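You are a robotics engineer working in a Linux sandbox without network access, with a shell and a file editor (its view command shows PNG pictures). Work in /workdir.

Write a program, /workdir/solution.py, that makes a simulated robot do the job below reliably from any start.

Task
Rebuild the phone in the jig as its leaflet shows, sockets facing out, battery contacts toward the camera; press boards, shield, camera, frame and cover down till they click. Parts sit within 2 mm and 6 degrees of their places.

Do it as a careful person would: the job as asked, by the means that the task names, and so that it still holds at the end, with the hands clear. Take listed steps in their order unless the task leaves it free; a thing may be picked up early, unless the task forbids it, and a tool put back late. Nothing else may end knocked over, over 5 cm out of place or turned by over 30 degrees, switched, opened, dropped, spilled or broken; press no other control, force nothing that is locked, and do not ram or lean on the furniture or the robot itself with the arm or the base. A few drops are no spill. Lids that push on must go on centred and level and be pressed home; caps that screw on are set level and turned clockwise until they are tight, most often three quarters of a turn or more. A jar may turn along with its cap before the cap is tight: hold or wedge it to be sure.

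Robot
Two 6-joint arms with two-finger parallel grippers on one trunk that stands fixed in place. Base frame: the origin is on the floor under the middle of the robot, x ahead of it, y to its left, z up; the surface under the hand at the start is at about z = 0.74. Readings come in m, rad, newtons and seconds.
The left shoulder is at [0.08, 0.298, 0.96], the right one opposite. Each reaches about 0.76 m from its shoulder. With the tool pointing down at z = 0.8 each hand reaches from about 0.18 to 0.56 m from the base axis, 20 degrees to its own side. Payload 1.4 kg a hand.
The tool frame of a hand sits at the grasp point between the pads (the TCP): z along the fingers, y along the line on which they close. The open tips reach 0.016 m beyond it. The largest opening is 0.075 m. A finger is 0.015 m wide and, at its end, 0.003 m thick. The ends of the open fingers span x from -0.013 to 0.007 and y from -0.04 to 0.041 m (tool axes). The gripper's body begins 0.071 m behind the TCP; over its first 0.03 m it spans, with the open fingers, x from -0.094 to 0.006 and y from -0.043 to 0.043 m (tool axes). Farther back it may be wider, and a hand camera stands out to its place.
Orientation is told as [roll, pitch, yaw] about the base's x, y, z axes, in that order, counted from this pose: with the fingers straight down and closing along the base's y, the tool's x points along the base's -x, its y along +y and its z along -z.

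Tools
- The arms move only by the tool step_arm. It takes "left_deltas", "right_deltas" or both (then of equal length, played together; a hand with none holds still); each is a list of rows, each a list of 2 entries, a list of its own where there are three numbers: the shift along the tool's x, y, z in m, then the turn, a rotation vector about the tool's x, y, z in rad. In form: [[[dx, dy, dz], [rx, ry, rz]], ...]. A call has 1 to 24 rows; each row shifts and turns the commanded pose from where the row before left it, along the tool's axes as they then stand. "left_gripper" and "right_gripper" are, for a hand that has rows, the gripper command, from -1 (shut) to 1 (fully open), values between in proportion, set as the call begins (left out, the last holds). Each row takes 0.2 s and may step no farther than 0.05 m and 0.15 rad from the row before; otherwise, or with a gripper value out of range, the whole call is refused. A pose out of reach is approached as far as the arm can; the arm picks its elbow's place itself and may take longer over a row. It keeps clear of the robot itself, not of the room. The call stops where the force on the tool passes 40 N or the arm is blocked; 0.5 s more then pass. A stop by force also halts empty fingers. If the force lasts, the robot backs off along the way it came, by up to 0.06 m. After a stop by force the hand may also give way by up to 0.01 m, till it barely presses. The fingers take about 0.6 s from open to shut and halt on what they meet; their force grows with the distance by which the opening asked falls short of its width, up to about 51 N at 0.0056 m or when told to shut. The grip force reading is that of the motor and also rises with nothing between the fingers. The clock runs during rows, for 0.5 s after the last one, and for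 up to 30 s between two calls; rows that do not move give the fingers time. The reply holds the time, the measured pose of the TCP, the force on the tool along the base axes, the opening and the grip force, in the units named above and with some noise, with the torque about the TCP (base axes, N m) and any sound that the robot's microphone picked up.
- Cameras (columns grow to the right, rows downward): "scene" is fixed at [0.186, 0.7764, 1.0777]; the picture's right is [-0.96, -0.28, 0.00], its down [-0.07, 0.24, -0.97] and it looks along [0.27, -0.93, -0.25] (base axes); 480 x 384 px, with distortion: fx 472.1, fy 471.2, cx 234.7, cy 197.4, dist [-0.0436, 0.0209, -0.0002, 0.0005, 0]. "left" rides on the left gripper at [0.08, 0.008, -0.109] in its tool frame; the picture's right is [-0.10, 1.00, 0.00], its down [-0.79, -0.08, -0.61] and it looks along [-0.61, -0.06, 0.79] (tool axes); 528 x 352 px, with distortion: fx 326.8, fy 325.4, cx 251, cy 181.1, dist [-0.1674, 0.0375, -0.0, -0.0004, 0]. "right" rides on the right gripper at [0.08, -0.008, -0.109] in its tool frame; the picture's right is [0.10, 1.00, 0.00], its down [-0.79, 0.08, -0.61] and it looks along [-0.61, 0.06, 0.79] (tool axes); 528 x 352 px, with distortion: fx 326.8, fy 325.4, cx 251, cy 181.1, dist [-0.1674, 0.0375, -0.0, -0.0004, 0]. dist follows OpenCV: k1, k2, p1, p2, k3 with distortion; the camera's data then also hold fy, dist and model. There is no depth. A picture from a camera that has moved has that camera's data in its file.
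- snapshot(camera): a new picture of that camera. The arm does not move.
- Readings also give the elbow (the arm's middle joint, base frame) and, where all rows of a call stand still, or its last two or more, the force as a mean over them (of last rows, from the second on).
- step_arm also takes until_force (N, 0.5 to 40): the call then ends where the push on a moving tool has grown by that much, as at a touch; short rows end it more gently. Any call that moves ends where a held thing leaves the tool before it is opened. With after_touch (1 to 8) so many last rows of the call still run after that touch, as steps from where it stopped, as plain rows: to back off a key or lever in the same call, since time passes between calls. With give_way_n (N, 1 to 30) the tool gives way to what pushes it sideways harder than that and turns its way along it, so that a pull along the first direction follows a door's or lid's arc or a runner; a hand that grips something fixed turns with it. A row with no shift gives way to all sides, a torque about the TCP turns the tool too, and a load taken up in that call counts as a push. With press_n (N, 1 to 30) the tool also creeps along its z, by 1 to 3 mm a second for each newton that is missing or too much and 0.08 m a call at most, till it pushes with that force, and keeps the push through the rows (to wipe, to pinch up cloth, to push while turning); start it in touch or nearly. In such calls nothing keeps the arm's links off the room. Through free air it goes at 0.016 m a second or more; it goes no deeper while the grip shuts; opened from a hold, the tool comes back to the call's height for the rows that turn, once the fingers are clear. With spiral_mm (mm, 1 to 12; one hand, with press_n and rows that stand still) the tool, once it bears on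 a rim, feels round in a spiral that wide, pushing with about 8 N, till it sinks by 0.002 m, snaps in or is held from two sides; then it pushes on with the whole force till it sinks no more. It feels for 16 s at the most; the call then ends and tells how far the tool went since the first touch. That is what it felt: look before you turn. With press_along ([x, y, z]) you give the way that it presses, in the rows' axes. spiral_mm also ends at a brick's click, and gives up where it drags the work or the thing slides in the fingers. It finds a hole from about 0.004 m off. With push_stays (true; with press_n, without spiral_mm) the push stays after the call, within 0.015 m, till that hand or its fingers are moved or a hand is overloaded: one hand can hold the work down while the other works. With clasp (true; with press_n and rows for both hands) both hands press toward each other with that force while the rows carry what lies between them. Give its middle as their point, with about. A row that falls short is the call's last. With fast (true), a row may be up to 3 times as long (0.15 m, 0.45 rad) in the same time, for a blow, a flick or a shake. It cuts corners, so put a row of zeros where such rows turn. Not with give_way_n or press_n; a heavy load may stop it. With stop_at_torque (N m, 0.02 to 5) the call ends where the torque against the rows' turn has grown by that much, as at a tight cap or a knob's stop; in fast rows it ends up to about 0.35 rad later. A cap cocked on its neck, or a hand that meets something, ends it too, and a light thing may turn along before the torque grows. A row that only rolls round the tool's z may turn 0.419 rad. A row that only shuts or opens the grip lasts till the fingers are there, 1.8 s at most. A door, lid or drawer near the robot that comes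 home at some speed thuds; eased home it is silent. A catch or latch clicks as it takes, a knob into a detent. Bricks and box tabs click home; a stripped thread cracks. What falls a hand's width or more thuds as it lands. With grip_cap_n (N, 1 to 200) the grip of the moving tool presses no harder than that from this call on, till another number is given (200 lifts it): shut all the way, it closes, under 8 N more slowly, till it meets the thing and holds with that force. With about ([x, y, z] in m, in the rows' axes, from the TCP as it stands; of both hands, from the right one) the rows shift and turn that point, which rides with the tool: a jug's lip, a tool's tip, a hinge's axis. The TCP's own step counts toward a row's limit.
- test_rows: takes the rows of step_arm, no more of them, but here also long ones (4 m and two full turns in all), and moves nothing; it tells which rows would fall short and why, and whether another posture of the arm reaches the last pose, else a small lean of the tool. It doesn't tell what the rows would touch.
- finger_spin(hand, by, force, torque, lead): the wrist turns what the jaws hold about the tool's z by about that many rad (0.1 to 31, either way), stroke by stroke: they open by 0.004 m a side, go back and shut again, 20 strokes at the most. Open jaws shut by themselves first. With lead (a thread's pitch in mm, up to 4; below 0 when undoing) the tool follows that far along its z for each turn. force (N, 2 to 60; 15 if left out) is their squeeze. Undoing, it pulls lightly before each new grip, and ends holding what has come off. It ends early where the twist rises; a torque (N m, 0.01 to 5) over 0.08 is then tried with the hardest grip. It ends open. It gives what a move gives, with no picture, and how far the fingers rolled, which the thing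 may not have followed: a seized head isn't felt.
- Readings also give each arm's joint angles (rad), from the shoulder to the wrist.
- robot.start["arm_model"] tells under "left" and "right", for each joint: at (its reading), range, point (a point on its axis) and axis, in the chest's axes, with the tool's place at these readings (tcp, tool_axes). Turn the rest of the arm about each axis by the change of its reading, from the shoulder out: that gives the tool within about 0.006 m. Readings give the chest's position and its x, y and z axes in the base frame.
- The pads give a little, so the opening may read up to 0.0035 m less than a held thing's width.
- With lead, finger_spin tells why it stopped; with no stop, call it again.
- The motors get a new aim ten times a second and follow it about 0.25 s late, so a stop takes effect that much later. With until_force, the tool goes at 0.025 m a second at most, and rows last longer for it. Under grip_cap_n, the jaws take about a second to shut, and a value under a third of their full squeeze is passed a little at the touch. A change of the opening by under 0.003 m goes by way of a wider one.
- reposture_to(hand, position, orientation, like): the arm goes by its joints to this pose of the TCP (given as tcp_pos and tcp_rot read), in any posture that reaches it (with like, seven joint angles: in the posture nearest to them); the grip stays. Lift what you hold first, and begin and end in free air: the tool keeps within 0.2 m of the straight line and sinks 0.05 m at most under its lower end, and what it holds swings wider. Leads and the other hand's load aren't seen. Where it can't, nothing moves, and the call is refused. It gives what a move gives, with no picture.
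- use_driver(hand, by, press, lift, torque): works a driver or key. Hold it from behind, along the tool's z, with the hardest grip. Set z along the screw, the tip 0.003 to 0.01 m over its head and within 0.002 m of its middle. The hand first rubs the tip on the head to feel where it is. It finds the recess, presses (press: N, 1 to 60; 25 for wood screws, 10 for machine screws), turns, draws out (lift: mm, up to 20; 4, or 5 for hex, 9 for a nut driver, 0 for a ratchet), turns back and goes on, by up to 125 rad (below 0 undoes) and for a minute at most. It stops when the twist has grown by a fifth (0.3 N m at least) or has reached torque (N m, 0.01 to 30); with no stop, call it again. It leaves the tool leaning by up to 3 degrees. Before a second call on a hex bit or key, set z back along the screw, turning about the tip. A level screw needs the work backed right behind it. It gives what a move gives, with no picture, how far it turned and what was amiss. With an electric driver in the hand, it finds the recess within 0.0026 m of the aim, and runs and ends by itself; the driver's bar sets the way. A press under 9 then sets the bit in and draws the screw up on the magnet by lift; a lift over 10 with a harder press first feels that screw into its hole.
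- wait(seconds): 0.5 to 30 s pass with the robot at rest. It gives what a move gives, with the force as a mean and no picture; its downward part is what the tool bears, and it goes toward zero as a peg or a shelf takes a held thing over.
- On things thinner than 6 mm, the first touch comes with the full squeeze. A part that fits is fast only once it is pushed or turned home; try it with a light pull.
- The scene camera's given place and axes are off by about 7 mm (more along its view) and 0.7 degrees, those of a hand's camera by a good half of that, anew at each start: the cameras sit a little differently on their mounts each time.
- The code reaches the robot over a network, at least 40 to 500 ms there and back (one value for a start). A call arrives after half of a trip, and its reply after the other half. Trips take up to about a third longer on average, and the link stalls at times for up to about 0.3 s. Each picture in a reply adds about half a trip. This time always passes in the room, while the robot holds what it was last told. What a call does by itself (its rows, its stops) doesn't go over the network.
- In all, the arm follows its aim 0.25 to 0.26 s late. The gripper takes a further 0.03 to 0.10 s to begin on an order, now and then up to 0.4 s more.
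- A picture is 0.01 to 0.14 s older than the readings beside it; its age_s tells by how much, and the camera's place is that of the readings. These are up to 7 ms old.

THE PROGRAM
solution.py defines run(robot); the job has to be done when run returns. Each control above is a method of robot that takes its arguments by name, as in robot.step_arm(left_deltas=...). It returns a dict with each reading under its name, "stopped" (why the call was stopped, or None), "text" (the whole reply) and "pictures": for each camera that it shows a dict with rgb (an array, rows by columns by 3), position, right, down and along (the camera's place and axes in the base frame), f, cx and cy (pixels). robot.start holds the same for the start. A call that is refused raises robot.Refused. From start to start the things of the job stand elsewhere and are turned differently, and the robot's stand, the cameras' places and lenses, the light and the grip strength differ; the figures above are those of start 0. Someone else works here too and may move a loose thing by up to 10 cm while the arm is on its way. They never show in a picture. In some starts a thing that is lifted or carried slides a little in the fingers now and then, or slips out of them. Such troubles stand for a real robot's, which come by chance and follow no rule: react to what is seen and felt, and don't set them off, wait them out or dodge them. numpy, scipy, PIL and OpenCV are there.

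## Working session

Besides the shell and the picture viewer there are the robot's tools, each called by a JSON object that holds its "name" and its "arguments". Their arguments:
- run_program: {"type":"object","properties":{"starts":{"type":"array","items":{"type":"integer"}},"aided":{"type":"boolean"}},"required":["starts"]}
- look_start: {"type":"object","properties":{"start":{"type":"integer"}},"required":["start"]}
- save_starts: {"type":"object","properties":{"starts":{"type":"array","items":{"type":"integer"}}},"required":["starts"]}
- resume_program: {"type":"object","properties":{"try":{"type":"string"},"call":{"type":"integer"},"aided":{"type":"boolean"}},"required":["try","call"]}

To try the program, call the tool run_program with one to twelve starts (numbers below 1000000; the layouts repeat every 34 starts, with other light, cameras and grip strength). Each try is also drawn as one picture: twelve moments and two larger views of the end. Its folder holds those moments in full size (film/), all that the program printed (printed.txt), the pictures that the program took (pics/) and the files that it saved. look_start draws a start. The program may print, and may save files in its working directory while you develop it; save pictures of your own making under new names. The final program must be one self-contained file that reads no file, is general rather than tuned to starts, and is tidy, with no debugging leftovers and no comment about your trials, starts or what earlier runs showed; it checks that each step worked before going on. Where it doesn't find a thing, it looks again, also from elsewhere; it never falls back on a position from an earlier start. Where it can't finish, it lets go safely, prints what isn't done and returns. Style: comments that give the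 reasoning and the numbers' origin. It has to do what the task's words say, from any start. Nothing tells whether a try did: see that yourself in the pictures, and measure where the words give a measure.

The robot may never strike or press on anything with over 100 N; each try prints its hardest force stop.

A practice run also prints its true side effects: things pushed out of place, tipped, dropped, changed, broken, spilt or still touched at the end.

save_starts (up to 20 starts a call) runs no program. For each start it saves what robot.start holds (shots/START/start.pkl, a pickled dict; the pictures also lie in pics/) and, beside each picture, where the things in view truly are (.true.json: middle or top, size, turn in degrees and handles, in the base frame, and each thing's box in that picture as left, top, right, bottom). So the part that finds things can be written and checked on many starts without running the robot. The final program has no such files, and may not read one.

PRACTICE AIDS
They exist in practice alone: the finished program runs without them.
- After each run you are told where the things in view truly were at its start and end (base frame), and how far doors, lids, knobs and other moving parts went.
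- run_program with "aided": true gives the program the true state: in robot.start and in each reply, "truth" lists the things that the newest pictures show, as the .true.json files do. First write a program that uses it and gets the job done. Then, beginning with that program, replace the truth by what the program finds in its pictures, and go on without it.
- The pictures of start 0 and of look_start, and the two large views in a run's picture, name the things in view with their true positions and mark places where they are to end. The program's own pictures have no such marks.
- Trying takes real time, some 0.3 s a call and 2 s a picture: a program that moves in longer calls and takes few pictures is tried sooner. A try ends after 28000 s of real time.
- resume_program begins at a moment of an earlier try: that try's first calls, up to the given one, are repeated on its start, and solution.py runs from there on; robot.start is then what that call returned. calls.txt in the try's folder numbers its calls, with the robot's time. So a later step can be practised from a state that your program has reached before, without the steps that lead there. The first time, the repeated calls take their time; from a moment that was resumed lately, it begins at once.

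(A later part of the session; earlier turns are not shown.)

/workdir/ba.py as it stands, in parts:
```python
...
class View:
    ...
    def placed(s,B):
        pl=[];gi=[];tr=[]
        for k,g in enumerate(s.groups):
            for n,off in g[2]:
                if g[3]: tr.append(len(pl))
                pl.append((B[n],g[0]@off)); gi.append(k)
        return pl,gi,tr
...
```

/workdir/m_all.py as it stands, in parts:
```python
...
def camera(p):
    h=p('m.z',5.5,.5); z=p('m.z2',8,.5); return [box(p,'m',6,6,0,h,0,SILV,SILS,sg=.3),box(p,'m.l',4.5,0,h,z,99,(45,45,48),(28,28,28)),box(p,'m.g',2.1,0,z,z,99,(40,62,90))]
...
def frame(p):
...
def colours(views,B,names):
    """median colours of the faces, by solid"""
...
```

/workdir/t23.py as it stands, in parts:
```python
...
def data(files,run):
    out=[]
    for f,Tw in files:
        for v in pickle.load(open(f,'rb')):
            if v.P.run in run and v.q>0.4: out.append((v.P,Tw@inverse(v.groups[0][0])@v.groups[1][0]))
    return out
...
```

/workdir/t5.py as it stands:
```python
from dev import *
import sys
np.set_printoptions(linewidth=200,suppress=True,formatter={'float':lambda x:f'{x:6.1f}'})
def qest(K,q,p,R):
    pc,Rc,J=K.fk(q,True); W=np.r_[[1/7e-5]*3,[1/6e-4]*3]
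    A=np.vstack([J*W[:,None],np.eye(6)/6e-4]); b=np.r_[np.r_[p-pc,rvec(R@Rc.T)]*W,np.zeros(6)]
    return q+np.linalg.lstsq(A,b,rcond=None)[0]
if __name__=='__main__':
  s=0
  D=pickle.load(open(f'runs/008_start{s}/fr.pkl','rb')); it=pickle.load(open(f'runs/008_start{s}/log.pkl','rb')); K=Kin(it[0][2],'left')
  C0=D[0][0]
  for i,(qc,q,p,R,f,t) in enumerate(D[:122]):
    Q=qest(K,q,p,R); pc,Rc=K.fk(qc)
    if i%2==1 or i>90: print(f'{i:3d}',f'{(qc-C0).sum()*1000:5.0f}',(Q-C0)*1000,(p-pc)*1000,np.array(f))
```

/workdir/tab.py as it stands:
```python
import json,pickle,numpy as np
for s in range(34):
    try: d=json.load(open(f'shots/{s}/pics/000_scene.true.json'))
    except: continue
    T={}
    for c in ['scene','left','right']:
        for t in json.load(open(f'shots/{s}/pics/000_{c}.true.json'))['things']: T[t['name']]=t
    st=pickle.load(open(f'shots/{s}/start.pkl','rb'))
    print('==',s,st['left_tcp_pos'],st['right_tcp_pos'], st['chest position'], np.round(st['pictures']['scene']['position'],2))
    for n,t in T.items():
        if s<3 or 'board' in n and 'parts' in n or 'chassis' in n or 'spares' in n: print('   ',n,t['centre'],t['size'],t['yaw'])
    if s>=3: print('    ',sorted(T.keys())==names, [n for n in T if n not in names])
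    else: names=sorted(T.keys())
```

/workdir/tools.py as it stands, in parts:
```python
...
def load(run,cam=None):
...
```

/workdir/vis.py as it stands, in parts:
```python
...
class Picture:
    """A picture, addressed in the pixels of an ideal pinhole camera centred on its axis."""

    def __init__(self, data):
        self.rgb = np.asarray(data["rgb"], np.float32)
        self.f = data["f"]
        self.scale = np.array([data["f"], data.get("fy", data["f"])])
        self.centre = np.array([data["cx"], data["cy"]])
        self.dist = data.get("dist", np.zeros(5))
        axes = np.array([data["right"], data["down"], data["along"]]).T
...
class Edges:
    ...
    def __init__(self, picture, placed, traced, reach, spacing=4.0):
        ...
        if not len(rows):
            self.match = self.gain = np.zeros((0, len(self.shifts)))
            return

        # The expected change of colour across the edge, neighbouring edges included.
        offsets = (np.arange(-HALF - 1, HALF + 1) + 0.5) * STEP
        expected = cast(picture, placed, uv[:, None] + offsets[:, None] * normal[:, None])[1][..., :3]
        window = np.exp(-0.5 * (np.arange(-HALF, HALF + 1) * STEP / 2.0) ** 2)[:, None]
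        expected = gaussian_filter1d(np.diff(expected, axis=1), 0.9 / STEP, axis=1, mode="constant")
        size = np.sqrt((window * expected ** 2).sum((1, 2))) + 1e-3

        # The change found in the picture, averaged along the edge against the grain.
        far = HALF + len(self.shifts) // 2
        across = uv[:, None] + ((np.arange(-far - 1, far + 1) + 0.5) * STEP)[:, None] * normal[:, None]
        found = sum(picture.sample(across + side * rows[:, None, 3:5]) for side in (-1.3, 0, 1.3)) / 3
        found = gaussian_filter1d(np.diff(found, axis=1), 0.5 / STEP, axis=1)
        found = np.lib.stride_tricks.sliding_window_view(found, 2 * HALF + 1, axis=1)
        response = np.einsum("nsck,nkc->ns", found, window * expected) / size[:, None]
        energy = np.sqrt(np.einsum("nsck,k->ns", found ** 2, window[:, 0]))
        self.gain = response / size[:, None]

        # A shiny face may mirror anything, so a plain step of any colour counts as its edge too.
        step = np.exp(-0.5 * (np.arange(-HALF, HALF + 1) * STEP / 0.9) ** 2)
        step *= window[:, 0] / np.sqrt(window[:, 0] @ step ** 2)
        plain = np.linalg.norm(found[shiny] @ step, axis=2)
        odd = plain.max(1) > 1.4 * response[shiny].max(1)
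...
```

View /workdir/v/a.png

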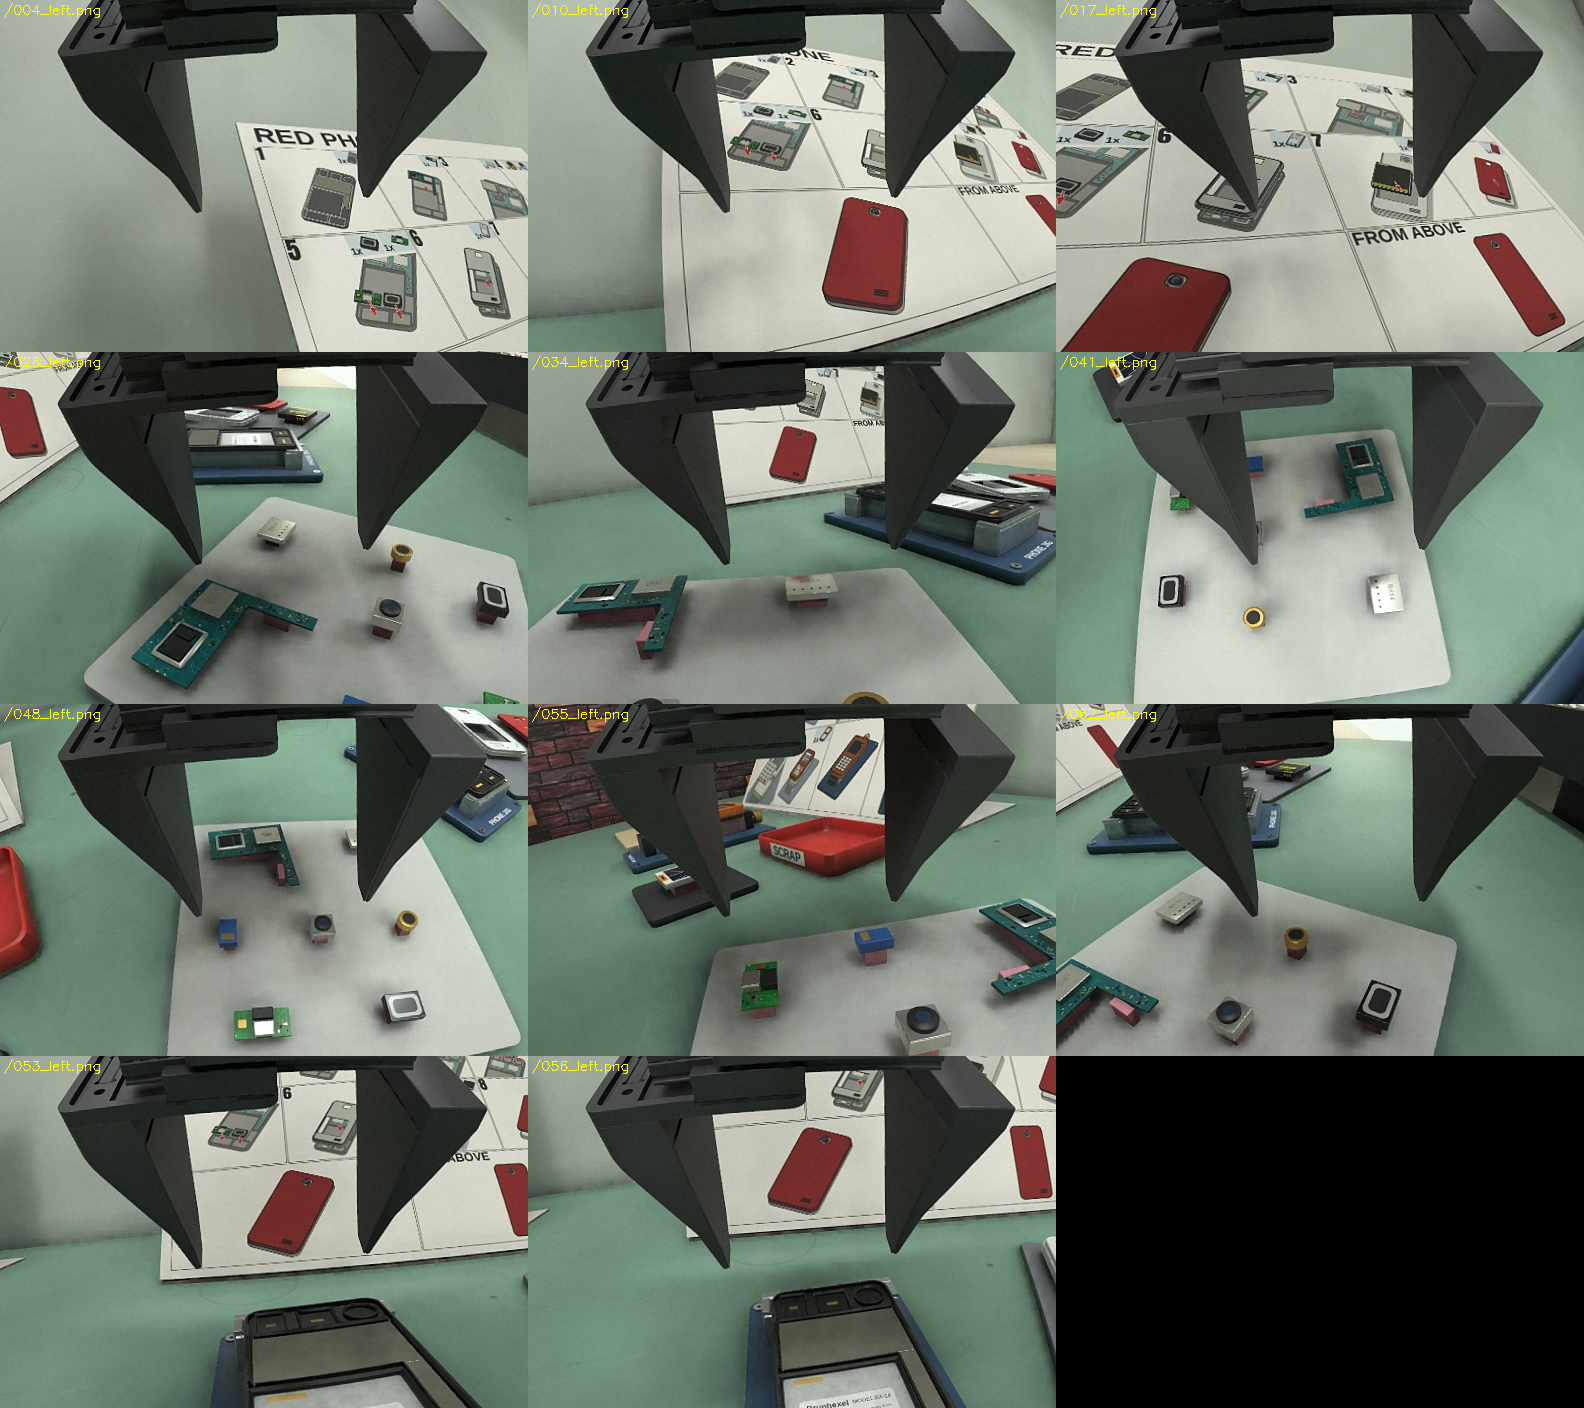

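```bash
mkdir -p /workdir/src /workdir/old; cd /workdir; rm -f greyV.pkl jigV.pkl jigviews.pkl whiteV.pkl whiteV2.pkl; mv t[0-9].py t1[0-9].py t2[0-3].py tab.py old/; cp old/t5.py .
cat > src/a_geometry.py <<'EOF'
import copy
import itertools

import cv2
import numpy as np
from scipy.linalg import block_diag
from scipy.ndimage import gaussian_filter1d
from scipy.spatial import ConvexHull
from scipy.spatial.transform import Rotation


# ---------------------------------------------------------------------------------------------
# Poses are 4 x 4 matrices in mm. A twist is a small shift (mm) followed by a turn (rad), and a
# spread is the covariance of such a twist.

def turn(vector):
    return Rotation.from_rotvec(vector).as_matrix()


def pose(position=(0, 0, 0), axes=None, yaw=0.0):
    matrix = np.eye(4)
    matrix[:3, :3] = turn([0, 0, np.radians(yaw)]) if axes is None else axes
    matrix[:3, 3] = position
    return matrix


def inverse(matrix):
    return np.linalg.inv(matrix)


def apply(matrix, points):
    return np.asarray(points, float) @ matrix[:3, :3].T + matrix[:3, 3]


def from_twist(twist):
    return pose(twist[:3], turn(twist[3:]))


def to_twist(matrix):
    return np.r_[matrix[:3, 3], Rotation.from_matrix(matrix[:3, :3]).as_rotvec()]


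def twist_between(start, end):
    """The shift and the turn from one pose to another, both along the room's axes."""
    return to_twist(pose(end[:3, 3] - start[:3, 3], end[:3, :3] @ start[:3, :3].T))


def moved(start, twist):
    return pose(start[:3, 3] + twist[:3], turn(twist[3:]) @ start[:3, :3])


def raised(start, height):
    return pose([0, 0, height]) @ start


def adjoint(matrix):
    """Carries a twist from the axes of a pose into those that the pose is given in."""
    axes = matrix[:3, :3]
    return np.block([[axes, np.cross(matrix[:3, 3], axes, axisb=0, axisc=0)], [np.zeros((3, 3)), axes]])


def spread(shift, degrees):
    """A spread from standard deviations along and about the three axes."""
    return np.diag(np.r_[np.broadcast_to(shift, 3), np.radians(np.broadcast_to(degrees, 3))] ** 2)


def root(covariance):
    values, vectors = np.linalg.eigh(covariance)
    return vectors * np.sqrt(np.maximum(values, 0))


def yaw_of(matrix):
    return np.degrees(np.arctan2(matrix[1, 0], matrix[0, 0]))


def lean_of(matrix):
    return np.degrees(np.arccos(np.clip(matrix[2, 2], -1, 1)))


EOF
cat > src/b_shapes.py <<'EOF'
# ---------------------------------------------------------------------------------------------
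# Shapes. Each thing is a few convex solids. Its origin is the middle of its underside, and its
# y runs toward the camera end of the phone. Sizes (mm) and colours (RGB) are measured from
# pictures of the hand cameras, to about 0.2 mm. A fourth colour entry of 1 marks a shiny face.

class Solid:
    """A convex body: the planes that bound it, its edges and its colours."""

    def __init__(self, low, high, top, side=None):
        low, high = np.asarray(low, float), np.asarray(high, float)
        self.corners = np.vstack([low, high])
        planes = ConvexHull(self.corners).equations
        self.planes = planes[np.unique(planes.round(4), axis=0, return_index=True)[1]]
        self.edges = np.concatenate([np.stack([high, np.roll(high, -1, 0)], 1),
                                     np.stack([low, np.roll(low, -1, 0)], 1),
                                     np.stack([low, high], 1)])
        self.top = np.r_[top, 0][:4].astype(float)
        self.side = self.top * [0.7, 0.7, 0.7, 1] if side is None else np.r_[side, 0][:4].astype(float)
        if high[0, 2] - low[0, 2] < 0.1:
            self.edges = self.edges[:len(high)]


def span(half_x, half_y, x=0.0, y=0.0):
    return x - half_x, x + half_x, y - half_y, y + half_y


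def outline(limits, radius, steps):
    """The corners of a rectangle (left, right, near, far), themselves rounded in so many steps."""
    left, right, near, far = limits
    radius = min(radius, (right - left) / 2 - 0.01, (far - near) / 2 - 0.01)
    centres = [(right - radius, far - radius), (left + radius, far - radius),
               (left + radius, near + radius), (right - radius, near + radius)]
    angles = np.linspace(0, np.pi / 2, steps + 1)
    return np.array([(x + radius * np.cos(angle), y + radius * np.sin(angle))
                     for quarter, (x, y) in enumerate(centres) for angle in angles + quarter * np.pi / 2])


def prism(corners, low, high, top, side=None):
    ones = np.ones((len(corners), 1))
    return Solid(np.hstack([corners, low * ones]), np.hstack([corners, max(high, low + 0.02) * ones]), top, side)


def block(limits, low, high, top, side=None, radius=0.0):
    return prism(outline(limits, radius, 0 if radius == 0 else 2 if radius < 2 else 4), low, high, top, side)


def disc(radius, low, high, top, side=None, x=0.0, y=0.0):
    return block(span(radius, radius, x, y), low, high, top, side, radius)


def patch(limits, height, colour, radius=0.0):
    """Print on a face."""
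    return block(limits, height, height, colour, colour, radius)


def wall(half_x, half_y, radius, width, low, high, top, side):
    """A wall of that width just inside a rounded rectangle."""
    outer = outline(span(half_x, half_y), radius, 3)
    inner = outline(span(half_x - width, half_y - width), radius - width, 3)
    return [prism(np.array([outer[i - 1], outer[i], inner[i], inner[i - 1]]), low, high, top, side)
            for i in range(len(outer))]


MAT_COLOUR = (108, 138, 115)
SILVER, SILVER_SIDE = (130, 132, 122, 1), (105, 106, 96, 1)
CHIP, DARK = (42, 43, 42), (22, 22, 21)
PINK, PINK_SIDE = (165, 110, 118), (85, 56, 58)
BOTH = (-1, 1)


def jig_shape():
    blue, steel, steel_side = (50, 72, 105), (120, 125, 125, 1), (80, 92, 95)
    solids = [block(span(41.8, 79.7), -24, -16.9, blue, (32, 50, 70), 5.6), block(span(22, 48.5), -16.9, 0, blue, blue)]
    solids += [disc(3, -15.3, -15.3, (130, 132, 130), x=36 * i, y=74 * j) for i in BOTH for j in BOTH]
    for j in BOTH:
        solids += [block(span(31.9, 6.8, y=55.2 * j), -16.9, 0.3, (95, 98, 98), steel_side),
                   block(span(31.9, 1.55, y=60.45 * j), 0.3, 1.1, steel, steel_side)]
        solids += [block(span(1.55, 5.3, 30.35 * i, 53.6 * j), 0.3, 1.1, steel, steel_side) for i in BOTH]
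    return solids


def chassis_shape():
    gold, bed = (165, 125, 65), (85, 85, 72, 1)
    return [block(span(27.5, 57.5), 0, 3.1, (36, 36, 35), (33, 33, 31), 6.7),
            *wall(27.5, 57.5, 6.7, 1.0, 3.1, 4.4, (44, 44, 42), (30, 30, 29)),
            block((-24.45, 24.45, 11, 36), 3.1, 4, bed, DARK), block((18.45, 24.45, -18, 11), 3.1, 4, bed, DARK),
            patch(span(20, 23, -4.45, -15.5), 3.12, (135, 137, 135)),
            patch((-20, 11.1, -27.6, -2.5), 3.16, (160, 162, 160), 1.5),
            patch(span(1.9, 1, -17.55, 46.4), 3.2, gold), patch(span(2.45, 1, 0, 45.95), 3.2, gold),
            patch(span(4.85, 1, -10.5, -48), 3.2, gold), patch(span(3.45, 1, 14.1, -48), 3.2, gold)]


def white_board_shape():
    posts = [(2.7, 4.5, -56, -14), (3.2, 3.4, 40, -14), (5.6, 4, 22, -60), (6.1, 4.6, 34, 56),
             (3.7, 3.9, -8, -14), (8.2, 3.9, -42, -60), (17, 8.3, -46, 54), (1.8, 5.8, -24.6, 28.8)]
    return [block(span(84.5, 84.5), 0, 5.6, (165, 165, 162), (95, 98, 92), 5.6),
            *(block(span(*post), 5.6, 12 if post[2] == 34 else 14, PINK, PINK_SIDE) for post in posts)]


def grey_board_shape():
    return [block(span(84.8, 99.9), 0, 5.3, (105, 108, 112, 1), (70, 72, 75, 1), 5.7),
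            block(span(15.1, 12, 0, -76), 5.3, 14, PINK, PINK_SIDE)]


def logic_shape():
    teal, teal_side, fence = (38, 88, 86), (25, 48, 44), (150, 150, 143, 1)
    return [block((-24.55, 24.55, 1.9, 27.1), 0, 1, teal, teal_side), block((18.4, 24.55, -27.1, 1.9), 0, 1, teal, teal_side),
            block(span(7.9, 6.95, 13, 14.6), 1, 3.6, SILVER, SILVER_SIDE),
            block(span(8.6, 6.5, -11, 14.6), 1, 2.6, fence, fence), patch(span(7.6, 5.5, -11, 14.6), 2.6, (38, 44, 46))]


def shield_shape():
    return [block(span(10.15, 8.15), 0, 2.7, (155, 157, 145, 1), SILVER_SIDE),
            *(patch(span(0.4, 0.4, 3.5 * i, -4.4), 2.7, CHIP) for i in range(-2, 3))]


def buzzer_shape():
    return [disc(5.4, 0, 4.3, (140, 105, 45, 1), (125, 100, 45)), disc(3.5, 4.3, 4.8, CHIP, CHIP)]


def earphone_shape():
    return [block(span(4.4, 6.9), 0, 4.8, (42, 76, 125), (33, 50, 80)), patch(span(3.3, 1.6, -0.3, -3.4), 4.8, (125, 105, 60, 1))]


def camera_shape():
    return [block(span(5.9, 5.9), 0, 5.25, SILVER, SILVER_SIDE), disc(4.35, 5.25, 7.2, (45, 45, 48), (28, 28, 28)),
            disc(2.2, 7.2, 7.2, (40, 62, 90))]


def speaker_shape():
    return [block(span(8.4, 6.05), 0, 4.6, (50, 52, 50), (34, 36, 34)),
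            patch(span(7.35, 5.1), 4.62, (165, 167, 165), 2.6), patch(span(5.55, 3.35), 4.66, (55, 57, 58), 1.9)]


def port_shape():
    return [block(span(12, 6.15), 0, 1.2, (42, 110, 52), (30, 66, 33)),
            block(span(4.2, 3.05, 0.5, -2.9), 1.2, 4.35, SILVER, SILVER_SIDE),
            block(span(4.4, 2.65, 0.5, 3.4), 1.2, 4, CHIP, DARK), block(span(2, 1.8, -8.9), 1.2, 1.8, (115, 95, 48))]


def frame_shape():
    white, white_side = (185, 190, 186), (150, 158, 148)
    left, right, near, far = -25.5, 15.9, -39.1, 8.1        # the battery's window
    deck = outline(span(28.2, 58.3), 7.3, 3)
    pieces = [np.vstack([deck[deck[:, 1] > 0], [(-28.2, far), (28.2, far)]]),
              np.vstack([deck[deck[:, 1] < 0], [(28.2, near), (-28.2, near)]]),
              outline((-28.2, left, near, far), 0, 0), outline((right, 28.2, near, far), 0, 0)]
    screws = [(-21.9, 50), (-21.9, 14.3), (21.2, 30.1), (21.2, 14.2), (20.1, -42.3), (-0.5, -53.2)]
    return [*wall(29.55, 59.7, 8.8, 1.6, 0, 4.4, white, white_side), *wall(28.2, 58.3, 7.3, 1.2, 4.4, 7, white, white_side),
            *(prism(piece, 7, 7.45, white, white_side) for piece in pieces),
            patch(span(6.55, 6, -0.3, 46.4), 7.45, (70, 55, 58, 1)),
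            *(patch(span(0.95, 0.95, x, y), 7.45, (70, 72, 70)) for x, y in screws),
            *(patch(span(5.3, 0.3, 13.65, -48 + 2.2 * i), 7.45, (65, 60, 60)) for i in (-1, 0, 1))]


def battery_shape():
    yellow = (135, 140, 40)
    return [block(span(19.7, 22.8), 0, 5.9, (42, 42, 38), (30, 33, 30), 0.85),
            patch((-18.6, 18.7, -22.2, -17.3), 5.9, yellow), patch((-11.5, 11.6, -2.1, 6.1), 5.9, yellow),
            patch((-17.1, -5.9, 19, 22.6), 5.9, (140, 112, 60))]       # the contacts, at the end of +y


def cover_shape():
    return [block(span(29.4, 59.55), 0, 4.3, (150, 45, 45), (95, 34, 32), 9),
            patch(span(5.35, 5.35, 0.1, 46.5), 4.3, (40, 36, 36, 1), 4), disc(1.8, 4.3, 4.3, (190, 185, 165), x=11.15, y=46.7),
            *(patch(span(5.4, 0.3, 13.85, -48.2 + 2.2 * i), 4.3, (50, 22, 22)) for i in (-1, 0, 1))]


def fingers_shape(gap):
    """Both fingers along the tool's axes; their side toward the camera is flat, at x = 6.5."""
    grey = (52, 54, 53)
    # For each cross section: z, x of the back, how far the inner face recedes, thickness.
    sections = [(16, -5.8, 0, 2.8), (-10.6, -28, 0.6, 6.9), (-45, -61.8, 3.5, 18.4), (-80, -90, 3.5, 23)]
    solids = []
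    for side in BOTH:
        rings = [[(back, side * (gap / 2 + inner), z), (6.5, side * (gap / 2 + inner), z),
                  (6.5, side * (gap / 2 + inner + thick), z), (back, side * (gap / 2 + inner + 1), z)]
                 for z, back, inner, thick in sections]
        tip, shank, base = (Solid(upper, lower, grey, grey) for lower, upper in zip(rings, rings[1:]))
        shank.edges, base.edges = shank.edges[8:], base.edges[:0]       # the base only hides things
        solids += [tip, shank, base]
    return solids


class Thing:
    """A shape, its pose and the spread of that. The pose of what a hand carries is in its camera's axes."""

    def __init__(self, name, solids):
        self.name = name
        self.pose, self.spread, self.carried = None, np.zeros((6, 6)), False
        self.reshape(solids)

    def reshape(self, solids):
        self.solids = solids
        self.edges = np.concatenate([solid.edges for solid in solids])
        self.corners = np.concatenate([solid.corners for solid in solids])
        self.height = self.corners[:, 2].max()


EOF
cat > src/c_vision.py <<'EOF'
# ---------------------------------------------------------------------------------------------
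# Seeing. The readings are off by more than the parts may be, so every pose that matters comes
# from laying the shapes' edges over those of a picture.

class Picture:
    """A picture, addressed in the pixels of an ideal pinhole camera centred on its axis."""

    def __init__(self, data):
        self.rgb = np.asarray(data["rgb"], np.float32)
        self.f = data["f"]
        self.scale = np.array([data["f"], data.get("fy", data["f"])])
        self.centre = np.array([data["cx"], data["cy"]])
        self.dist = data.get("dist", np.zeros(5))
        axes = np.array([data["right"], data["down"], data["along"]]).T
        self.pose = pose(1000 * np.array(data["position"]), Rotation.from_matrix(axes).as_matrix())

    def halved(self):
        small = copy.copy(self)
        small.rgb, small.f, small.scale, small.centre = cv2.pyrDown(self.rgb), self.f / 2, self.scale / 2, self.centre / 2
        return small

    def project(self, points):
        return self.f * points[..., :2] / np.maximum(points[..., 2:], 1.0)

    def pixels(self, uv):
        k1, k2, p1, p2, k3 = self.dist
        x, y = uv[..., 0] / self.f, uv[..., 1] / self.f
        r2 = np.minimum(x * x + y * y, 2.0)         # the lens's polynomial folds back far outside the picture
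        radial = 1 + r2 * (k1 + r2 * (k2 + r2 * k3))
        bent = np.stack([x * radial + 2 * p1 * x * y + p2 * (r2 + 2 * x * x),
                         y * radial + 2 * p2 * x * y + p1 * (r2 + 2 * y * y)], -1)
        return bent * self.scale + self.centre

    def inside(self, uv, margin=2):
        xy = self.pixels(uv)
        return ((xy >= margin) & (xy <= np.array(self.rgb.shape[1::-1]) - 1 - margin)).all(-1)

    def sample(self, uv):
        xy = self.pixels(uv).astype(np.float32)
        return cv2.remap(self.rgb, xy, None, cv2.INTER_CUBIC, borderMode=cv2.BORDER_REPLICATE)


def cast(rays, placed):
    """Depth, colour and owner of what each ray (x / z, y / z) meets first, of (thing, pose in the camera)."""
    shape = rays.shape[:-1]
    u, v = np.ascontiguousarray(rays.reshape(-1, 2).T)
    rays = np.array([u, v, np.ones(len(u))])
    depth, owner = np.full(len(u), 1e6), np.full(len(u), -1)
    colour = np.tile(np.r_[MAT_COLOUR, 0.0], (len(u), 1))
    for index, (thing, at) in enumerate(placed):
        for solid in thing.solids:
            corners = apply(at, solid.corners)
            box = corners[:, :2] / np.maximum(corners[:, 2:], 1.0)
            low, high = box.min(0), box.max(0)
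            near = np.flatnonzero((u >= low[0]) & (u <= high[0]) & (v >= low[1]) & (v <= high[1]))
            normals = solid.planes[:, :3] @ at[:3, :3].T
            outside = solid.planes[:, 3] - normals @ at[:3, 3]
            front = outside > 0
            if not len(near) or not front.any():
                continue
            # In terms of 1 / depth, a ray enters at the least value of the faces turned to the camera.
            nearness = (normals / -outside[:, None]) @ rays[:, near]
            face, enter = nearness[front].argmin(0), nearness[front].min(0)
            hit = (enter > nearness[~front].max(0)) & (enter * depth[near] > 1)
            depth[near[hit]], owner[near[hit]] = 1 / enter[hit], index
            upward = solid.planes[front, 2][face[hit]] > 0.7
            colour[near[hit]] = np.where(upward[:, None], solid.top, solid.side)
    return depth.reshape(shape), colour.reshape(shape + (4,)), owner.reshape(shape)


class Edges:
    """Points on the visible edges of the first few placed things, and where the picture has each."""

    SPACING = 3.5       # px between the points of an edge
    STEP = 0.5          # px between the samples of a profile across it
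    HALF = 6            # samples to either side that make up a profile; the lens blurs by about 1 px

    def __init__(self, picture, placed, count, reach):
        rows = np.vstack([self.strew(picture, *placed[index], index) for index in range(count)])
        rows = rows[picture.inside(picture.project(rows[:, :3]), 4)]
        uv, normal = picture.project(rows[:, :3]), rows[:, [4, 3]] * [1, -1]
        depth, colour, _ = cast(self.across(uv, normal, np.array([-0.05, 0.05])) / picture.f, placed)
        seen = (depth.min(1) > rows[:, 2] - 0.3) & (np.abs(colour[:, 0] - colour[:, 1]).max(1) > 12)
        self.points, self.uv, self.normal = rows[seen, :3], uv[seen], normal[seen]
        self.weight, self.owner = rows[seen, 5], rows[seen, 6].astype(int)
        self.place = self.worth = np.zeros((0, 3))
        if seen.any():
            self.find(picture, placed, reach, colour[seen, :, 3].max(1) > 0)

    def strew(self, picture, thing, at, index):
        """Rows of: point in the camera, direction in the picture, weight, index."""
        ends = apply(at, thing.edges)
        ends = ends[ends[:, :, 2].min(1) > 10]
        line = np.diff(picture.project(ends), axis=1)[:, 0]
        length = np.linalg.norm(line, axis=1)
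        count = np.where(length < 0.8, 0, np.maximum(1, np.round(length / self.SPACING))).astype(int)
        which = np.repeat(np.arange(len(ends)), count)
        share = (np.arange(len(which)) - np.repeat(np.cumsum(count) - count, count) + 0.5) / count[which]
        start, end = ends[which, 0], ends[which, 1]
        along = share * start[:, 2] / (share * start[:, 2] + (1 - share) * end[:, 2])
        return np.c_[start + along[:, None] * (end - start), line[which] / length[which, None],
                     np.minimum(1, length[which] / count[which] / self.SPACING), np.full(len(which), index)]

    @staticmethod
    def across(uv, normal, offsets):
        return uv[:, None] + offsets[:, None] * normal[:, None]

    def find(self, picture, placed, reach, shiny):
        """Sets the three best places of each point along its normal (px), and their worth (0 to 1)."""
        step, half, extra = self.STEP, self.HALF, round(reach / self.STEP)
        offsets = np.arange(-half, half + 1) * step
        window = np.exp(-0.5 * (offsets / 2.0) ** 2)

        # The change of colour to be expected across the edge, neighbouring edges included.
        near = self.across(self.uv, self.normal, (np.arange(-half - 1, half + 1) + 0.5) * step)
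        expected = np.diff(cast(near / picture.f, placed)[1][..., :3], axis=1)
        expected = gaussian_filter1d(expected, 0.9 / step, axis=1, mode="constant")
        size = np.sqrt((expected ** 2).sum(2) @ window)[:, None] + 1e-3

        # The change found in the picture, averaged along the edge against the grain.
        far = self.across(self.uv, self.normal, (np.arange(-half - extra - 1, half + extra + 1) + 0.5) * step)
        along = (self.normal[:, ::-1] * [-1, 1])[:, None]
        found = sum(picture.sample(far + side * along) for side in (-1.2, 0, 1.2)) / 3
        found = gaussian_filter1d(np.diff(found, axis=1), 0.5 / step, axis=1)
        found = np.lib.stride_tricks.sliding_window_view(found, len(window), axis=1)
        response = np.einsum("nsck,nkc->ns", found, window[:, None] * expected) / size
        energy = np.sqrt(np.einsum("nsck,nsck,k->ns", found, found, window))
        gain = response / size

        # A shiny face may mirror anything, so a plain step of any colour counts as its edge too.
        bump = np.exp(-0.5 * (offsets / 0.9) ** 2)
        plain = np.linalg.norm(found[shiny] @ (bump * window / np.sqrt(window @ bump ** 2)), axis=2)
        odd = plain.max(1) > 1.4 * response[shiny].max(1)
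        odd_rows = np.flatnonzero(shiny)[odd]
        response[odd_rows], gain[shiny] = plain[odd], 1
        self.weight[odd_rows] *= 0.5

        # A peak is worth more the more alike the profiles are, in form and, within what light does, in size.
        before, middle, after = response[:, :-2], response[:, 1:-1], response[:, 2:]
        likeness, gain = middle / (energy[:, 1:-1] + 1), gain[:, 1:-1]
        worth = (np.clip((likeness - 0.45) / 0.35, 0, 1) * np.clip((gain - 0.15) / 0.35, 0, 1)
                 * np.clip(4 / np.maximum(gain, 1e-3) - 0.5, 0.3, 1) * np.clip(middle / 10, 0, 1))
        worth *= (middle > before) & (middle >= after)
        place = step * (np.arange(1 - extra, extra) + 0.5 * (after - before) / np.maximum(2 * middle - after - before, 1e-6))
        best = np.argsort(-worth, axis=1)[:, :3]
        self.worth = np.take_along_axis(worth, best, 1) * self.weight[:, None]
        self.place = np.where(self.worth > 0, np.take_along_axis(place, best, 1), 0)

    def slopes(self, picture, frame):
        """How far each point moves along its normal (px) for a twist of that frame."""
        depth = self.points[:, 2:]
        pull = picture.f * np.c_[self.normal / depth, -(self.normal * self.points[:, :2]).sum(1, keepdims=True) / depth ** 2]
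        pull = pull @ frame[:3, :3]
        return np.c_[pull, np.cross(apply(inverse(frame), self.points), pull)]


def agreement(place, worth, shift, scale):
    """For points shifted so: the weight and the place of the peak that suits each best."""
    weights = worth / (1 + ((place - shift[:, None]) / scale) ** 2) ** 2
    best = weights.argmax(1), np.arange(len(place))
    return weights[best[::-1]], place[best[::-1]]


def refine(slopes, place, worth, centre, start, scales):
    """A robust fit of unknowns that are expected at centre, give or take 1. Gives them, their score, their precision."""
    unknowns = start
    for scale in scales:
        weights, places = agreement(place, worth, slopes @ unknowns, scale)
        weighted = slopes.T * (weights / scale ** 2)
        precision = weighted @ slopes + np.eye(len(start))
        unknowns = np.linalg.solve(precision, weighted @ places + centre)
    score = agreement(place, worth, slopes @ unknowns, 1.5 * scales[-1])[0].sum() - 0.5 * np.sum((unknowns - centre) ** 2)
    return unknowns, score, precision


def explore(slopes, place, worth, centre):
    """The same where wrong edges may lie nearer than the right ones: refines the best of many random guesses."""
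    guesses = centre + np.random.default_rng(0).standard_normal((1200, len(centre))) * np.linspace(0.3, 1.5, 1200)[:, None]
    some = slice(None, None, 1 + len(place) // 250)
    misses = place[some] - (guesses @ slopes[some].T)[..., None]
    scores = (worth[some] / (1 + misses ** 2 / 6) ** 2).max(2).sum(1) - 0.5 * ((guesses - centre) ** 2).sum(1)
    starts = [np.zeros(len(centre)), *guesses[np.argsort(-scores)[:10]]]
    return max((refine(slopes, place, worth, centre, start, (3, 2.2, 1.6, 1.2, 1, 0.8)) for start in starts), key=lambda fit: fit[1])[0]


class View:
    """The poses of a camera and of the traced things that explain a picture best. Other things only hide these."""

    def __init__(self, picture, camera, pivot, camera_spread, traced, others=()):
        self.picture, self.traced, self.others = picture, list(traced), list(others)
        self.first_camera, self.pivot = camera, pose(pivot)
        self.first_poses = [thing.pose for thing in traced]
        # Six unknowns for the camera (about the pivot) and for each thing, in units of their spreads.
        self.roots = [root(camera_spread)] + [root(thing.spread) for thing in traced]
        self.unknowns = np.zeros((len(self.roots), 6))
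        self.update()
        for level, reach in ((picture.halved(), 11), (picture, 7), (picture, 3), (picture, 2.5)):
            self.fit(level, reach)

    def update(self):
        twists = [from_twist(factor @ unknowns) for factor, unknowns in zip(self.roots, self.unknowns)]
        self.camera = self.pivot @ twists[0] @ inverse(self.pivot) @ self.first_camera
        self.poses = [first @ twist for first, twist in zip(self.first_poses, twists[1:])]
        room = inverse(self.camera)
        poses = self.poses + [thing.pose for thing in self.others]
        self.placed = [(thing, at if thing.carried else room @ at) for thing, at in zip(self.traced + self.others, poses)]

    def fit(self, picture, reach):
        edges = Edges(picture, self.placed, len(self.traced), reach)
        standing = ~np.array([thing.carried for thing in self.traced])[edges.owner]
        blocks = [-edges.slopes(picture, inverse(self.camera) @ self.pivot) * standing[:, None]]
        blocks += [edges.slopes(picture, at) * (edges.owner == index)[:, None]
                   for index, (_, at) in enumerate(self.placed[:len(self.traced)])]
        blocks = [block_slopes @ factor for block_slopes, factor in zip(blocks, self.roots)]

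        # Whatever may be more than 1 px off is first sought by itself, the camera before the things.
        steps, shift = np.zeros_like(self.unknowns), np.zeros(len(edges.place))
        for index, slopes in enumerate(blocks if reach > 3 else []):
            rows = slopes.any(1)
            if rows.any() and np.sqrt((slopes[rows] ** 2).sum(1).mean()) > 1:
                steps[index] = explore(slopes[rows], edges.place[rows] - shift[rows, None], edges.worth[rows], -self.unknowns[index])
                shift += slopes @ steps[index]
        slopes = np.hstack(blocks)
        steps, self.score, precision = refine(slopes, edges.place, edges.worth, -self.unknowns.ravel(), steps.ravel(),
                                              (1.5, 1.2, 1, 0.8, 0.7, 0.7))
        self.unknowns = self.unknowns + steps.reshape(-1, 6)
        factors = block_diag(*self.roots)
        self.covariance = factors @ np.linalg.solve(precision, factors.T)
        self.found = np.bincount(edges.owner, agreement(edges.place, edges.worth, slopes @ steps, 1.0)[0], len(self.traced))
        self.sought = np.bincount(edges.owner, edges.weight, len(self.traced))
        self.update()

    def support(self, *things):
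        """The share of those things' edges that the picture bears out."""
        which = [self.traced.index(thing) for thing in things]
        return self.found[which].sum() / (self.sought[which].sum() + 1)

    def spread_of(self, thing=None):
        first = 0 if thing is None else 6 * self.traced.index(thing) + 6
        return self.covariance[first:first + 6, first:first + 6]

    def pose_of(self, thing):
        return self.poses[self.traced.index(thing)]


EOF
cat > build.sh <<'EOF'
#!/bin/sh
cd /workdir; cat src/[a-z]_*.py > prog.py
EOF
chmod +x build.sh; ./build.sh
cat > u1.py <<'EOF'
import pickle,time,sys
import prog as S, numpy as np
from prog import *
import ba
SH=dict(jig=jig_shape,chassis=chassis_shape,white=white_board_shape,grey=grey_board_shape,logic=logic_shape,shield=shield_shape,buzzer=buzzer_shape,ear=earphone_shape,camera=camera_shape,speaker=speaker_shape,port=port_shape,frame=frame_shape,battery=battery_shape,cover=cover_shape)
TH={n:Thing(n,f()) for n,f in SH.items()}
def pic(P):
    Q=Picture.__new__(Picture); Q.__dict__.update(P.__dict__); return Q
if __name__=='__main__':
  rng=np.random.default_rng(1)
  for f in ['jigV2','whiteV3','greyV2']:
    V=pickle.load(open(f+'.pkl','rb'))
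    for v in V:
        g=v.groups; P=pic(v.P); base=g[0][0]; traced=[]
        for gr in g:
            if gr[2][0][0]=='fp':
                F=Thing('f',fingers_shape(2*gr[2][0][1][1,3])); F.carried=True; F.pose=gr[0]
                continue
            for n,off in gr[2]:
                t=TH[n]; t.pose=inverse(base)@gr[0]@off; t.spread=spread(0,0) if n in('jig','white','grey') else spread((.5,.5,.05),(.1,.1,1)); traced.append(t)
        C=inverse(base); piv=apply(C@F.pose,[6,0,16]); sp=spread(4,1)
        t0=time.time(); w=View(P,C,piv,sp,traced,[F]); dt=time.time()-t0
        e=[]
        for k in range(5):
            d=root(sp)@rng.standard_normal(6)
            w2=View(P,pose(piv)@from_twist(d)@pose(-piv)@C,piv,sp,traced,[F])
            e.append((np.linalg.norm(apply(w2.camera@inverse(w.camera),piv)-piv),w2.support(*traced)))
        print(f,'%.2fs'%dt,'n%4d'%w.sought.sum(),'q %.2f'%w.support(*traced),'d',np.round(apply(w.camera@inverse(C),piv)-piv,2),'sd',np.sqrt(np.diag(w.spread_of()))[:3].round(2),' '.join('%.2f/%.2f'%x for x in e),flush=True)
EOF
OMP_NUM_THREADS=1 python3 u1.py
```

```text
jigV2 0.10s n 160 q 0.51 d [-0.58  2.19 -1.44] sd [0.34 0.95 0.88] 3.13/0.52 1.47/0.56 1.50/0.54 5.92/0.38 0.81/0.50
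jigV2 0.15s n 277 q 0.45 d [-1.68  1.44 -1.31] sd [0.42 0.45 0.42] 10.58/0.39 2.76/0.45 0.20/0.44 4.00/0.44 0.37/0.44
jigV2 0.23s n 796 q 0.66 d [-0.51 -0.16 -0.13] sd [0.25 0.13 0.19] 0.02/0.66 0.33/0.67 0.31/0.67 0.25/0.67 0.29/0.67
jigV2 0.24s n 754 q 0.54 d [ 0.05 -0.62  0.1 ] sd [0.06 0.08 0.07] 0.03/0.53 0.01/0.53 0.01/0.54 0.01/0.53 0.01/0.53
jigV2 0.22s n 882 q 0.63 d [-0.03 -0.02 -0.18] sd [0.07 0.06 0.07] 0.02/0.63 0.01/0.63 0.01/0.63 0.01/0.63 0.01/0.63
jigV2 0.22s n 905 q 0.63 d [ 0.1  -0.1  -0.11] sd [0.08 0.06 0.09] 0.01/0.63 0.02/0.63 0.01/0.63 0.00/0.63 0.02/0.63
jigV2 0.23s n 978 q 0.72 d [ 0.07 -0.07 -0.22] sd [0.05 0.04 0.09] 0.01/0.72 0.01/0.72 0.01/0.72 0.02/0.72 0.00/0.72
jigV2 0.23s n1212 q 0.72 d [-0.03 -0.18  0.1 ] sd [0.05 0.05 0.07] 0.01/0.72 0.01/0.72 0.01/0.72 0.00/0.72 0.00/0.72
jigV2 0.29s n1178 q 0.77 d [ 0.05 -0.27 -0.3 ] sd [0.06 0.08 0.09] 0.00/0.77 0.01/0.77 0.01/0.77 0.01/0.77 0.01/0.77
jigV2 0.28s n1074 q 0.66 d [0.18 0.01 0.08] sd [0.1  0.08 0.09] 8.62/0.29 0.00/0.66 0.01/0.66 0.02/0.66 0.01/0.66
jigV2 0.27s n1063 q 0.68 d [0.35 0.13 0.23] sd [0.14 0.1  0.09] 0.01/0.68 0.07/0.69 0.02/0.68 0.04/0.68 0.03/0.68
jigV2 0.23s n 900 q 0.68 d [ 0.24 -0.27 -0.21] sd [0.21 0.14 0.14] 0.04/0.68 0.12/0.68 0.04/0.68 0.04/0.68 0.04/0.68
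jigV2 0.35s n 905 q 0.64 d [ 0.19  0.27 -0.34] sd [0.05 0.07 0.08] 0.02/0.64 0.02/0.64 0.02/0.64 0.02/0.64 0.00/0.64
jigV2 0.19s n 652 q 0.66 d [-0.18 -0.17 -0.04] sd [0.16 0.28 0.1 ] 0.03/0.66 0.04/0.66 0.07/0.66 0.06/0.66 0.06/0.66
jigV2 0.20s n 911 q 0.77 d [ 0.11 -0.17 -0.01] sd [0.11 0.07 0.07] 0.00/0.77 0.01/0.77 0.02/0.78 0.03/0.77 0.01/0.77
jigV2 0.22s n 578 q 0.71 d [-0.05  0.21 -0.05] sd [0.24 0.14 0.09] 0.04/0.71 0.10/0.71 0.06/0.71 0.04/0.71 0.05/0.71
jigV2 0.28s n1059 q 0.70 d [ 0.12  0.19 -0.04] sd [0.07 0.09 0.05] 0.01/0.70 0.01/0.70 0.01/0.70 0.01/0.70 0.02/0.70
jigV2 0.52s n 993 q 0.66 d [-0.23  0.3  -0.06] sd [0.12 0.09 0.08] 0.03/0.66 0.01/0.66 0.05/0.66 0.07/0.66 0.02/0.66
jigV2 0.25s n1051 q 0.74 d [-0.31 -0.03  0.01] sd [0.12 0.11 0.07] 0.03/0.75 0.03/0.74 0.04/0.74 0.02/0.75 0.02/0.74
whiteV3 0.20s n 536 q 0.66 d [ 0.11  0.34 -0.09] sd [0.15 0.23 0.11] 0.03/0.66 0.06/0.67 12.19/0.13 0.07/0.67 0.07/0.67
whiteV3 0.20s n 558 q 0.73 d [-0.04  0.03 -0.11] sd [0.1  0.17 0.12] 0.03/0.73 0.05/0.73 0.01/0.73 0.04/0.73 3.62/0.45
whiteV3 0.29s n 873 q 0.73 d [ 0.05  0.05 -0.11] sd [0.05 0.08 0.06] 0.01/0.73 0.00/0.73 0.00/0.73 0.00/0.73 0.02/0.73
whiteV3 0.24s n 669 q 0.74 d [-0.13 -0.21  0.02] sd [0.18 0.16 0.16] 0.08/0.74 0.07/0.74 0.05/0.74 0.03/0.74 0.03/0.74
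whiteV3 0.26s n 777 q 0.64 d [0.07 0.07 0.03] sd [0.13 0.14 0.09] 0.01/0.64 0.01/0.64 0.03/0.64 0.02/0.64 0.01/0.64
whiteV3 0.18s n 555 q 0.70 d [ 0.   -0.05 -0.02] sd [0.11 0.16 0.12] 0.03/0.70 0.02/0.70 0.01/0.70 0.04/0.70 0.02/0.70
whiteV3 0.19s n 362 q 0.88 d [-0.01  0.05 -0.07] sd [0.18 0.12 0.13] 0.01/0.88 0.01/0.88 0.02/0.88 0.02/0.88 0.03/0.88
whiteV3 0.20s n 715 q 0.78 d [-0.03 -0.09 -0.  ] sd [0.08 0.15 0.11] 0.02/0.78 0.04/0.78 0.01/0.78 0.05/0.78 0.03/0.78
whiteV3 0.26s n 926 q 0.72 d [ 0.05  0.02 -0.06] sd [0.09 0.06 0.04] 0.00/0.72 0.00/0.72 0.00/0.72 0.00/0.72 0.00/0.72
whiteV3 0.26s n 866 q 0.70 d [-0.08 -0.08 -0.08] sd [0.07 0.08 0.04] 0.01/0.70 0.01/0.70 0.01/0.70 0.01/0.70 0.01/0.70
whiteV3 0.21s n 833 q 0.71 d [-0.    0.04 -0.04] sd [0.1  0.12 0.11] 0.03/0.71 0.01/0.71 0.01/0.71 0.03/0.71 0.02/0.71
whiteV3 0.26s n1031 q 0.70 d [-0.01  0.02 -0.08] sd [0.06 0.05 0.08] 0.01/0.70 0.00/0.70 0.00/0.70 0.01/0.70 0.01/0.70
whiteV3 0.24s n 666 q 0.78 d [-0.18 -0.09 -0.22] sd [0.16 0.15 0.18] 0.02/0.78 0.02/0.78 0.09/0.78 0.06/0.78 0.03/0.78
whiteV3 0.24s n 742 q 0.67 d [ 0.03 -0.15 -0.02] sd [0.19 0.13 0.13] 0.01/0.67 0.01/0.67 0.07/0.67 0.07/0.67 0.01/0.67
whiteV3 0.26s n 957 q 0.74 d [ 0.02 -0.05 -0.03] sd [0.07 0.13 0.04] 0.01/0.74 0.00/0.74 0.00/0.74 0.02/0.74 0.01/0.74
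whiteV3 0.24s n 702 q 0.74 d [-0.09  0.03 -0.01] sd [0.14 0.11 0.09] 0.02/0.74 0.03/0.74 0.03/0.74 0.03/0.74 0.02/0.74
whiteV3 0.25s n 744 q 0.74 d [ 0.01  0.07 -0.03] sd [0.07 0.05 0.08] 0.01/0.74 0.01/0.74 0.01/0.74 0.01/0.74 0.02/0.74
whiteV3 0.19s n 583 q 0.84 d [0.04 0.12 0.04] sd [0.13 0.14 0.14] 0.02/0.84 0.05/0.83 0.02/0.83 0.02/0.83 0.03/0.83
whiteV3 0.24s n 787 q 0.71 d [ 0.03 -0.03 -0.07] sd [0.09 0.06 0.07] 0.01/0.71 0.00/0.71 0.00/0.71 0.01/0.71 0.01/0.71
greyV2 0.20s n 484 q 0.71 d [-0.15  0.33 -0.07] sd [0.35 0.38 0.08] 0.02/0.71 0.13/0.71 0.18/0.71 0.06/0.71 0.10/0.71
greyV2 0.20s n 503 q 0.77 d [-0.12 -0.33  0.02] sd [0.14 0.31 0.11] 0.26/0.76 0.13/0.77 0.06/0.77 0.02/0.77 0.04/0.76
greyV2 0.25s n 777 q 0.68 d [-0.16  0.02 -0.08] sd [0.22 0.22 0.1 ] 0.03/0.68 0.01/0.68 0.01/0.68 0.06/0.68 0.03/0.68
greyV2 0.28s n 892 q 0.71 d [-0.15  0.24 -0.09] sd [0.17 0.16 0.1 ] 0.11/0.71 0.08/0.71 0.01/0.71 0.05/0.71 0.03/0.71
greyV2 0.25s n 905 q 0.67 d [-0.37  0.02 -0.13] sd [0.1  0.22 0.09] 0.02/0.66 0.04/0.67 0.02/0.67 0.07/0.66 0.10/0.66
greyV2 0.21s n 710 q 0.72 d [ 0.06 -0.44  0.01] sd [0.18 0.38 0.13] 1.88/0.53 0.14/0.72 0.08/0.72 0.24/0.72 0.11/0.72
greyV2 0.27s n1015 q 0.69 d [ 0.53 -0.08  0.11] sd [0.08 0.23 0.12] 0.02/0.68 0.01/0.68 1.51/0.67 0.14/0.68 0.03/0.68
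greyV2 0.25s n1043 q 0.68 d [0.   0.01 0.01] sd [0.1  0.15 0.07] 0.02/0.68 0.02/0.68 0.02/0.68 0.99/0.65 0.03/0.68
greyV2 0.25s n 803 q 0.57 d [-0.07  0.16 -0.04] sd [0.1  0.15 0.11] 0.05/0.57 0.05/0.57 0.02/0.57 13.32/0.21 11.58/0.24
greyV2 0.18s n 432 q 0.69 d [ 0.38 -0.04 -0.02] sd [0.33 0.27 0.12] 0.09/0.69 0.05/0.69 0.05/0.69 0.05/0.69 0.22/0.69
greyV2 0.22s n 939 q 0.57 d [ 0.14  1.11 -0.13] sd [0.12 0.11 0.05] 0.01/0.57 1.04/0.57 0.08/0.57 0.03/0.57 0.09/0.57
greyV2 0.26s n 882 q 0.64 d [-0.19  0.22  0.06] sd [0.16 0.09 0.08] 0.04/0.64 0.06/0.64 0.01/0.64 0.07/0.64 0.05/0.64
greyV2 0.22s n 775 q 0.72 d [-0.24  0.05  0.14] sd [0.24 0.05 0.13] 0.16/0.72 0.05/0.72 0.04/0.72 0.08/0.72 0.03/0.72
greyV2 0.27s n 829 q 0.69 d [-0.08 -0.07  0.2 ] sd [0.11 0.06 0.15] 0.01/0.69 0.01/0.69 0.00/0.69 0.01/0.69 0.01/0.69
greyV2 0.21s n 684 q 0.62 d [ 0.22 -0.12  0.01] sd [0.34 0.21 0.11] 11.36/0.33 5.93/0.35 0.01/0.62 0.01/0.62 0.05/0.62
greyV2 0.20s n 721 q 0.73 d [ 0.54 -0.18 -0.07] sd [0.28 0.12 0.2 ] 0.05/0.73 0.04/0.73 0.03/0.73 0.06/0.73 0.05/0.73
greyV2 0.23s n 731 q 0.64 d [-0.25  0.1   0.14] sd [0.22 0.18 0.24] 0.12/0.64 0.18/0.65 0.61/0.65 0.07/0.65 0.23/0.65
greyV2 0.24s n 774 q 0.69 d [-1.6   5.93 -0.87] sd [0.35 0.18 0.3 ] 1.55/0.68 0.19/0.69 0.16/0.69 0.15/0.69 0.42/0.69
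greyV2 0.19s n 480 q 0.81 d [-0.06 -0.16 -0.16] sd [0.14 0.34 0.12] 0.02/0.81 0.07/0.81 0.04/0.81 0.03/0.82 0.06/0.82
greyV2 0.23s n 633 q 0.72 d [-0.02 -0.47  0.12] sd [0.16 0.31 0.12] 0.03/0.72 0.10/0.72 0.04/0.72 0.71/0.72 0.81/0.72
greyV2 0.25s n 923 q 0.68 d [ 0.02 -0.14  0.  ] sd [0.27 0.15 0.07] 0.08/0.68 0.04/0.68 0.04/0.69 0.07/0.68 0.07/0.68
greyV2 0.20s n 680 q 0.75 d [ 0.11 -1.    0.2 ] sd [0.39 0.51 0.09] 0.14/0.75 13.59/0.25 0.10/0.75 1.83/0.68 0.13/0.75
greyV2 0.27s n 845 q 0.74 d [ 0.16  0.47 -0.23] sd [0.14 0.3  0.18] 0.02/0.74 0.07/0.74 0.07/0.74 0.05/0.74 0.05/0.74
greyV2 0.27s n1078 q 0.78 d [ 0.03 -0.15  0.03] sd [0.05 0.17 0.08] 0.05/0.79 0.01/0.78 0.05/0.79 0.04/0.79 0.05/0.79
greyV2 0.23s n 838 q 0.71 d [ 0.03  0.03 -0.07] sd [0.18 0.1  0.09] 0.06/0.71 0.04/0.71 0.05/0.71 0.10/0.71 0.01/0.71
greyV2 0.24s n 808 q 0.74 d [0.08 0.05 0.07] sd [0.24 0.05 0.15] 0.05/0.74 0.02/0.74 0.06/0.74 0.01/0.74 0.05/0.74
```

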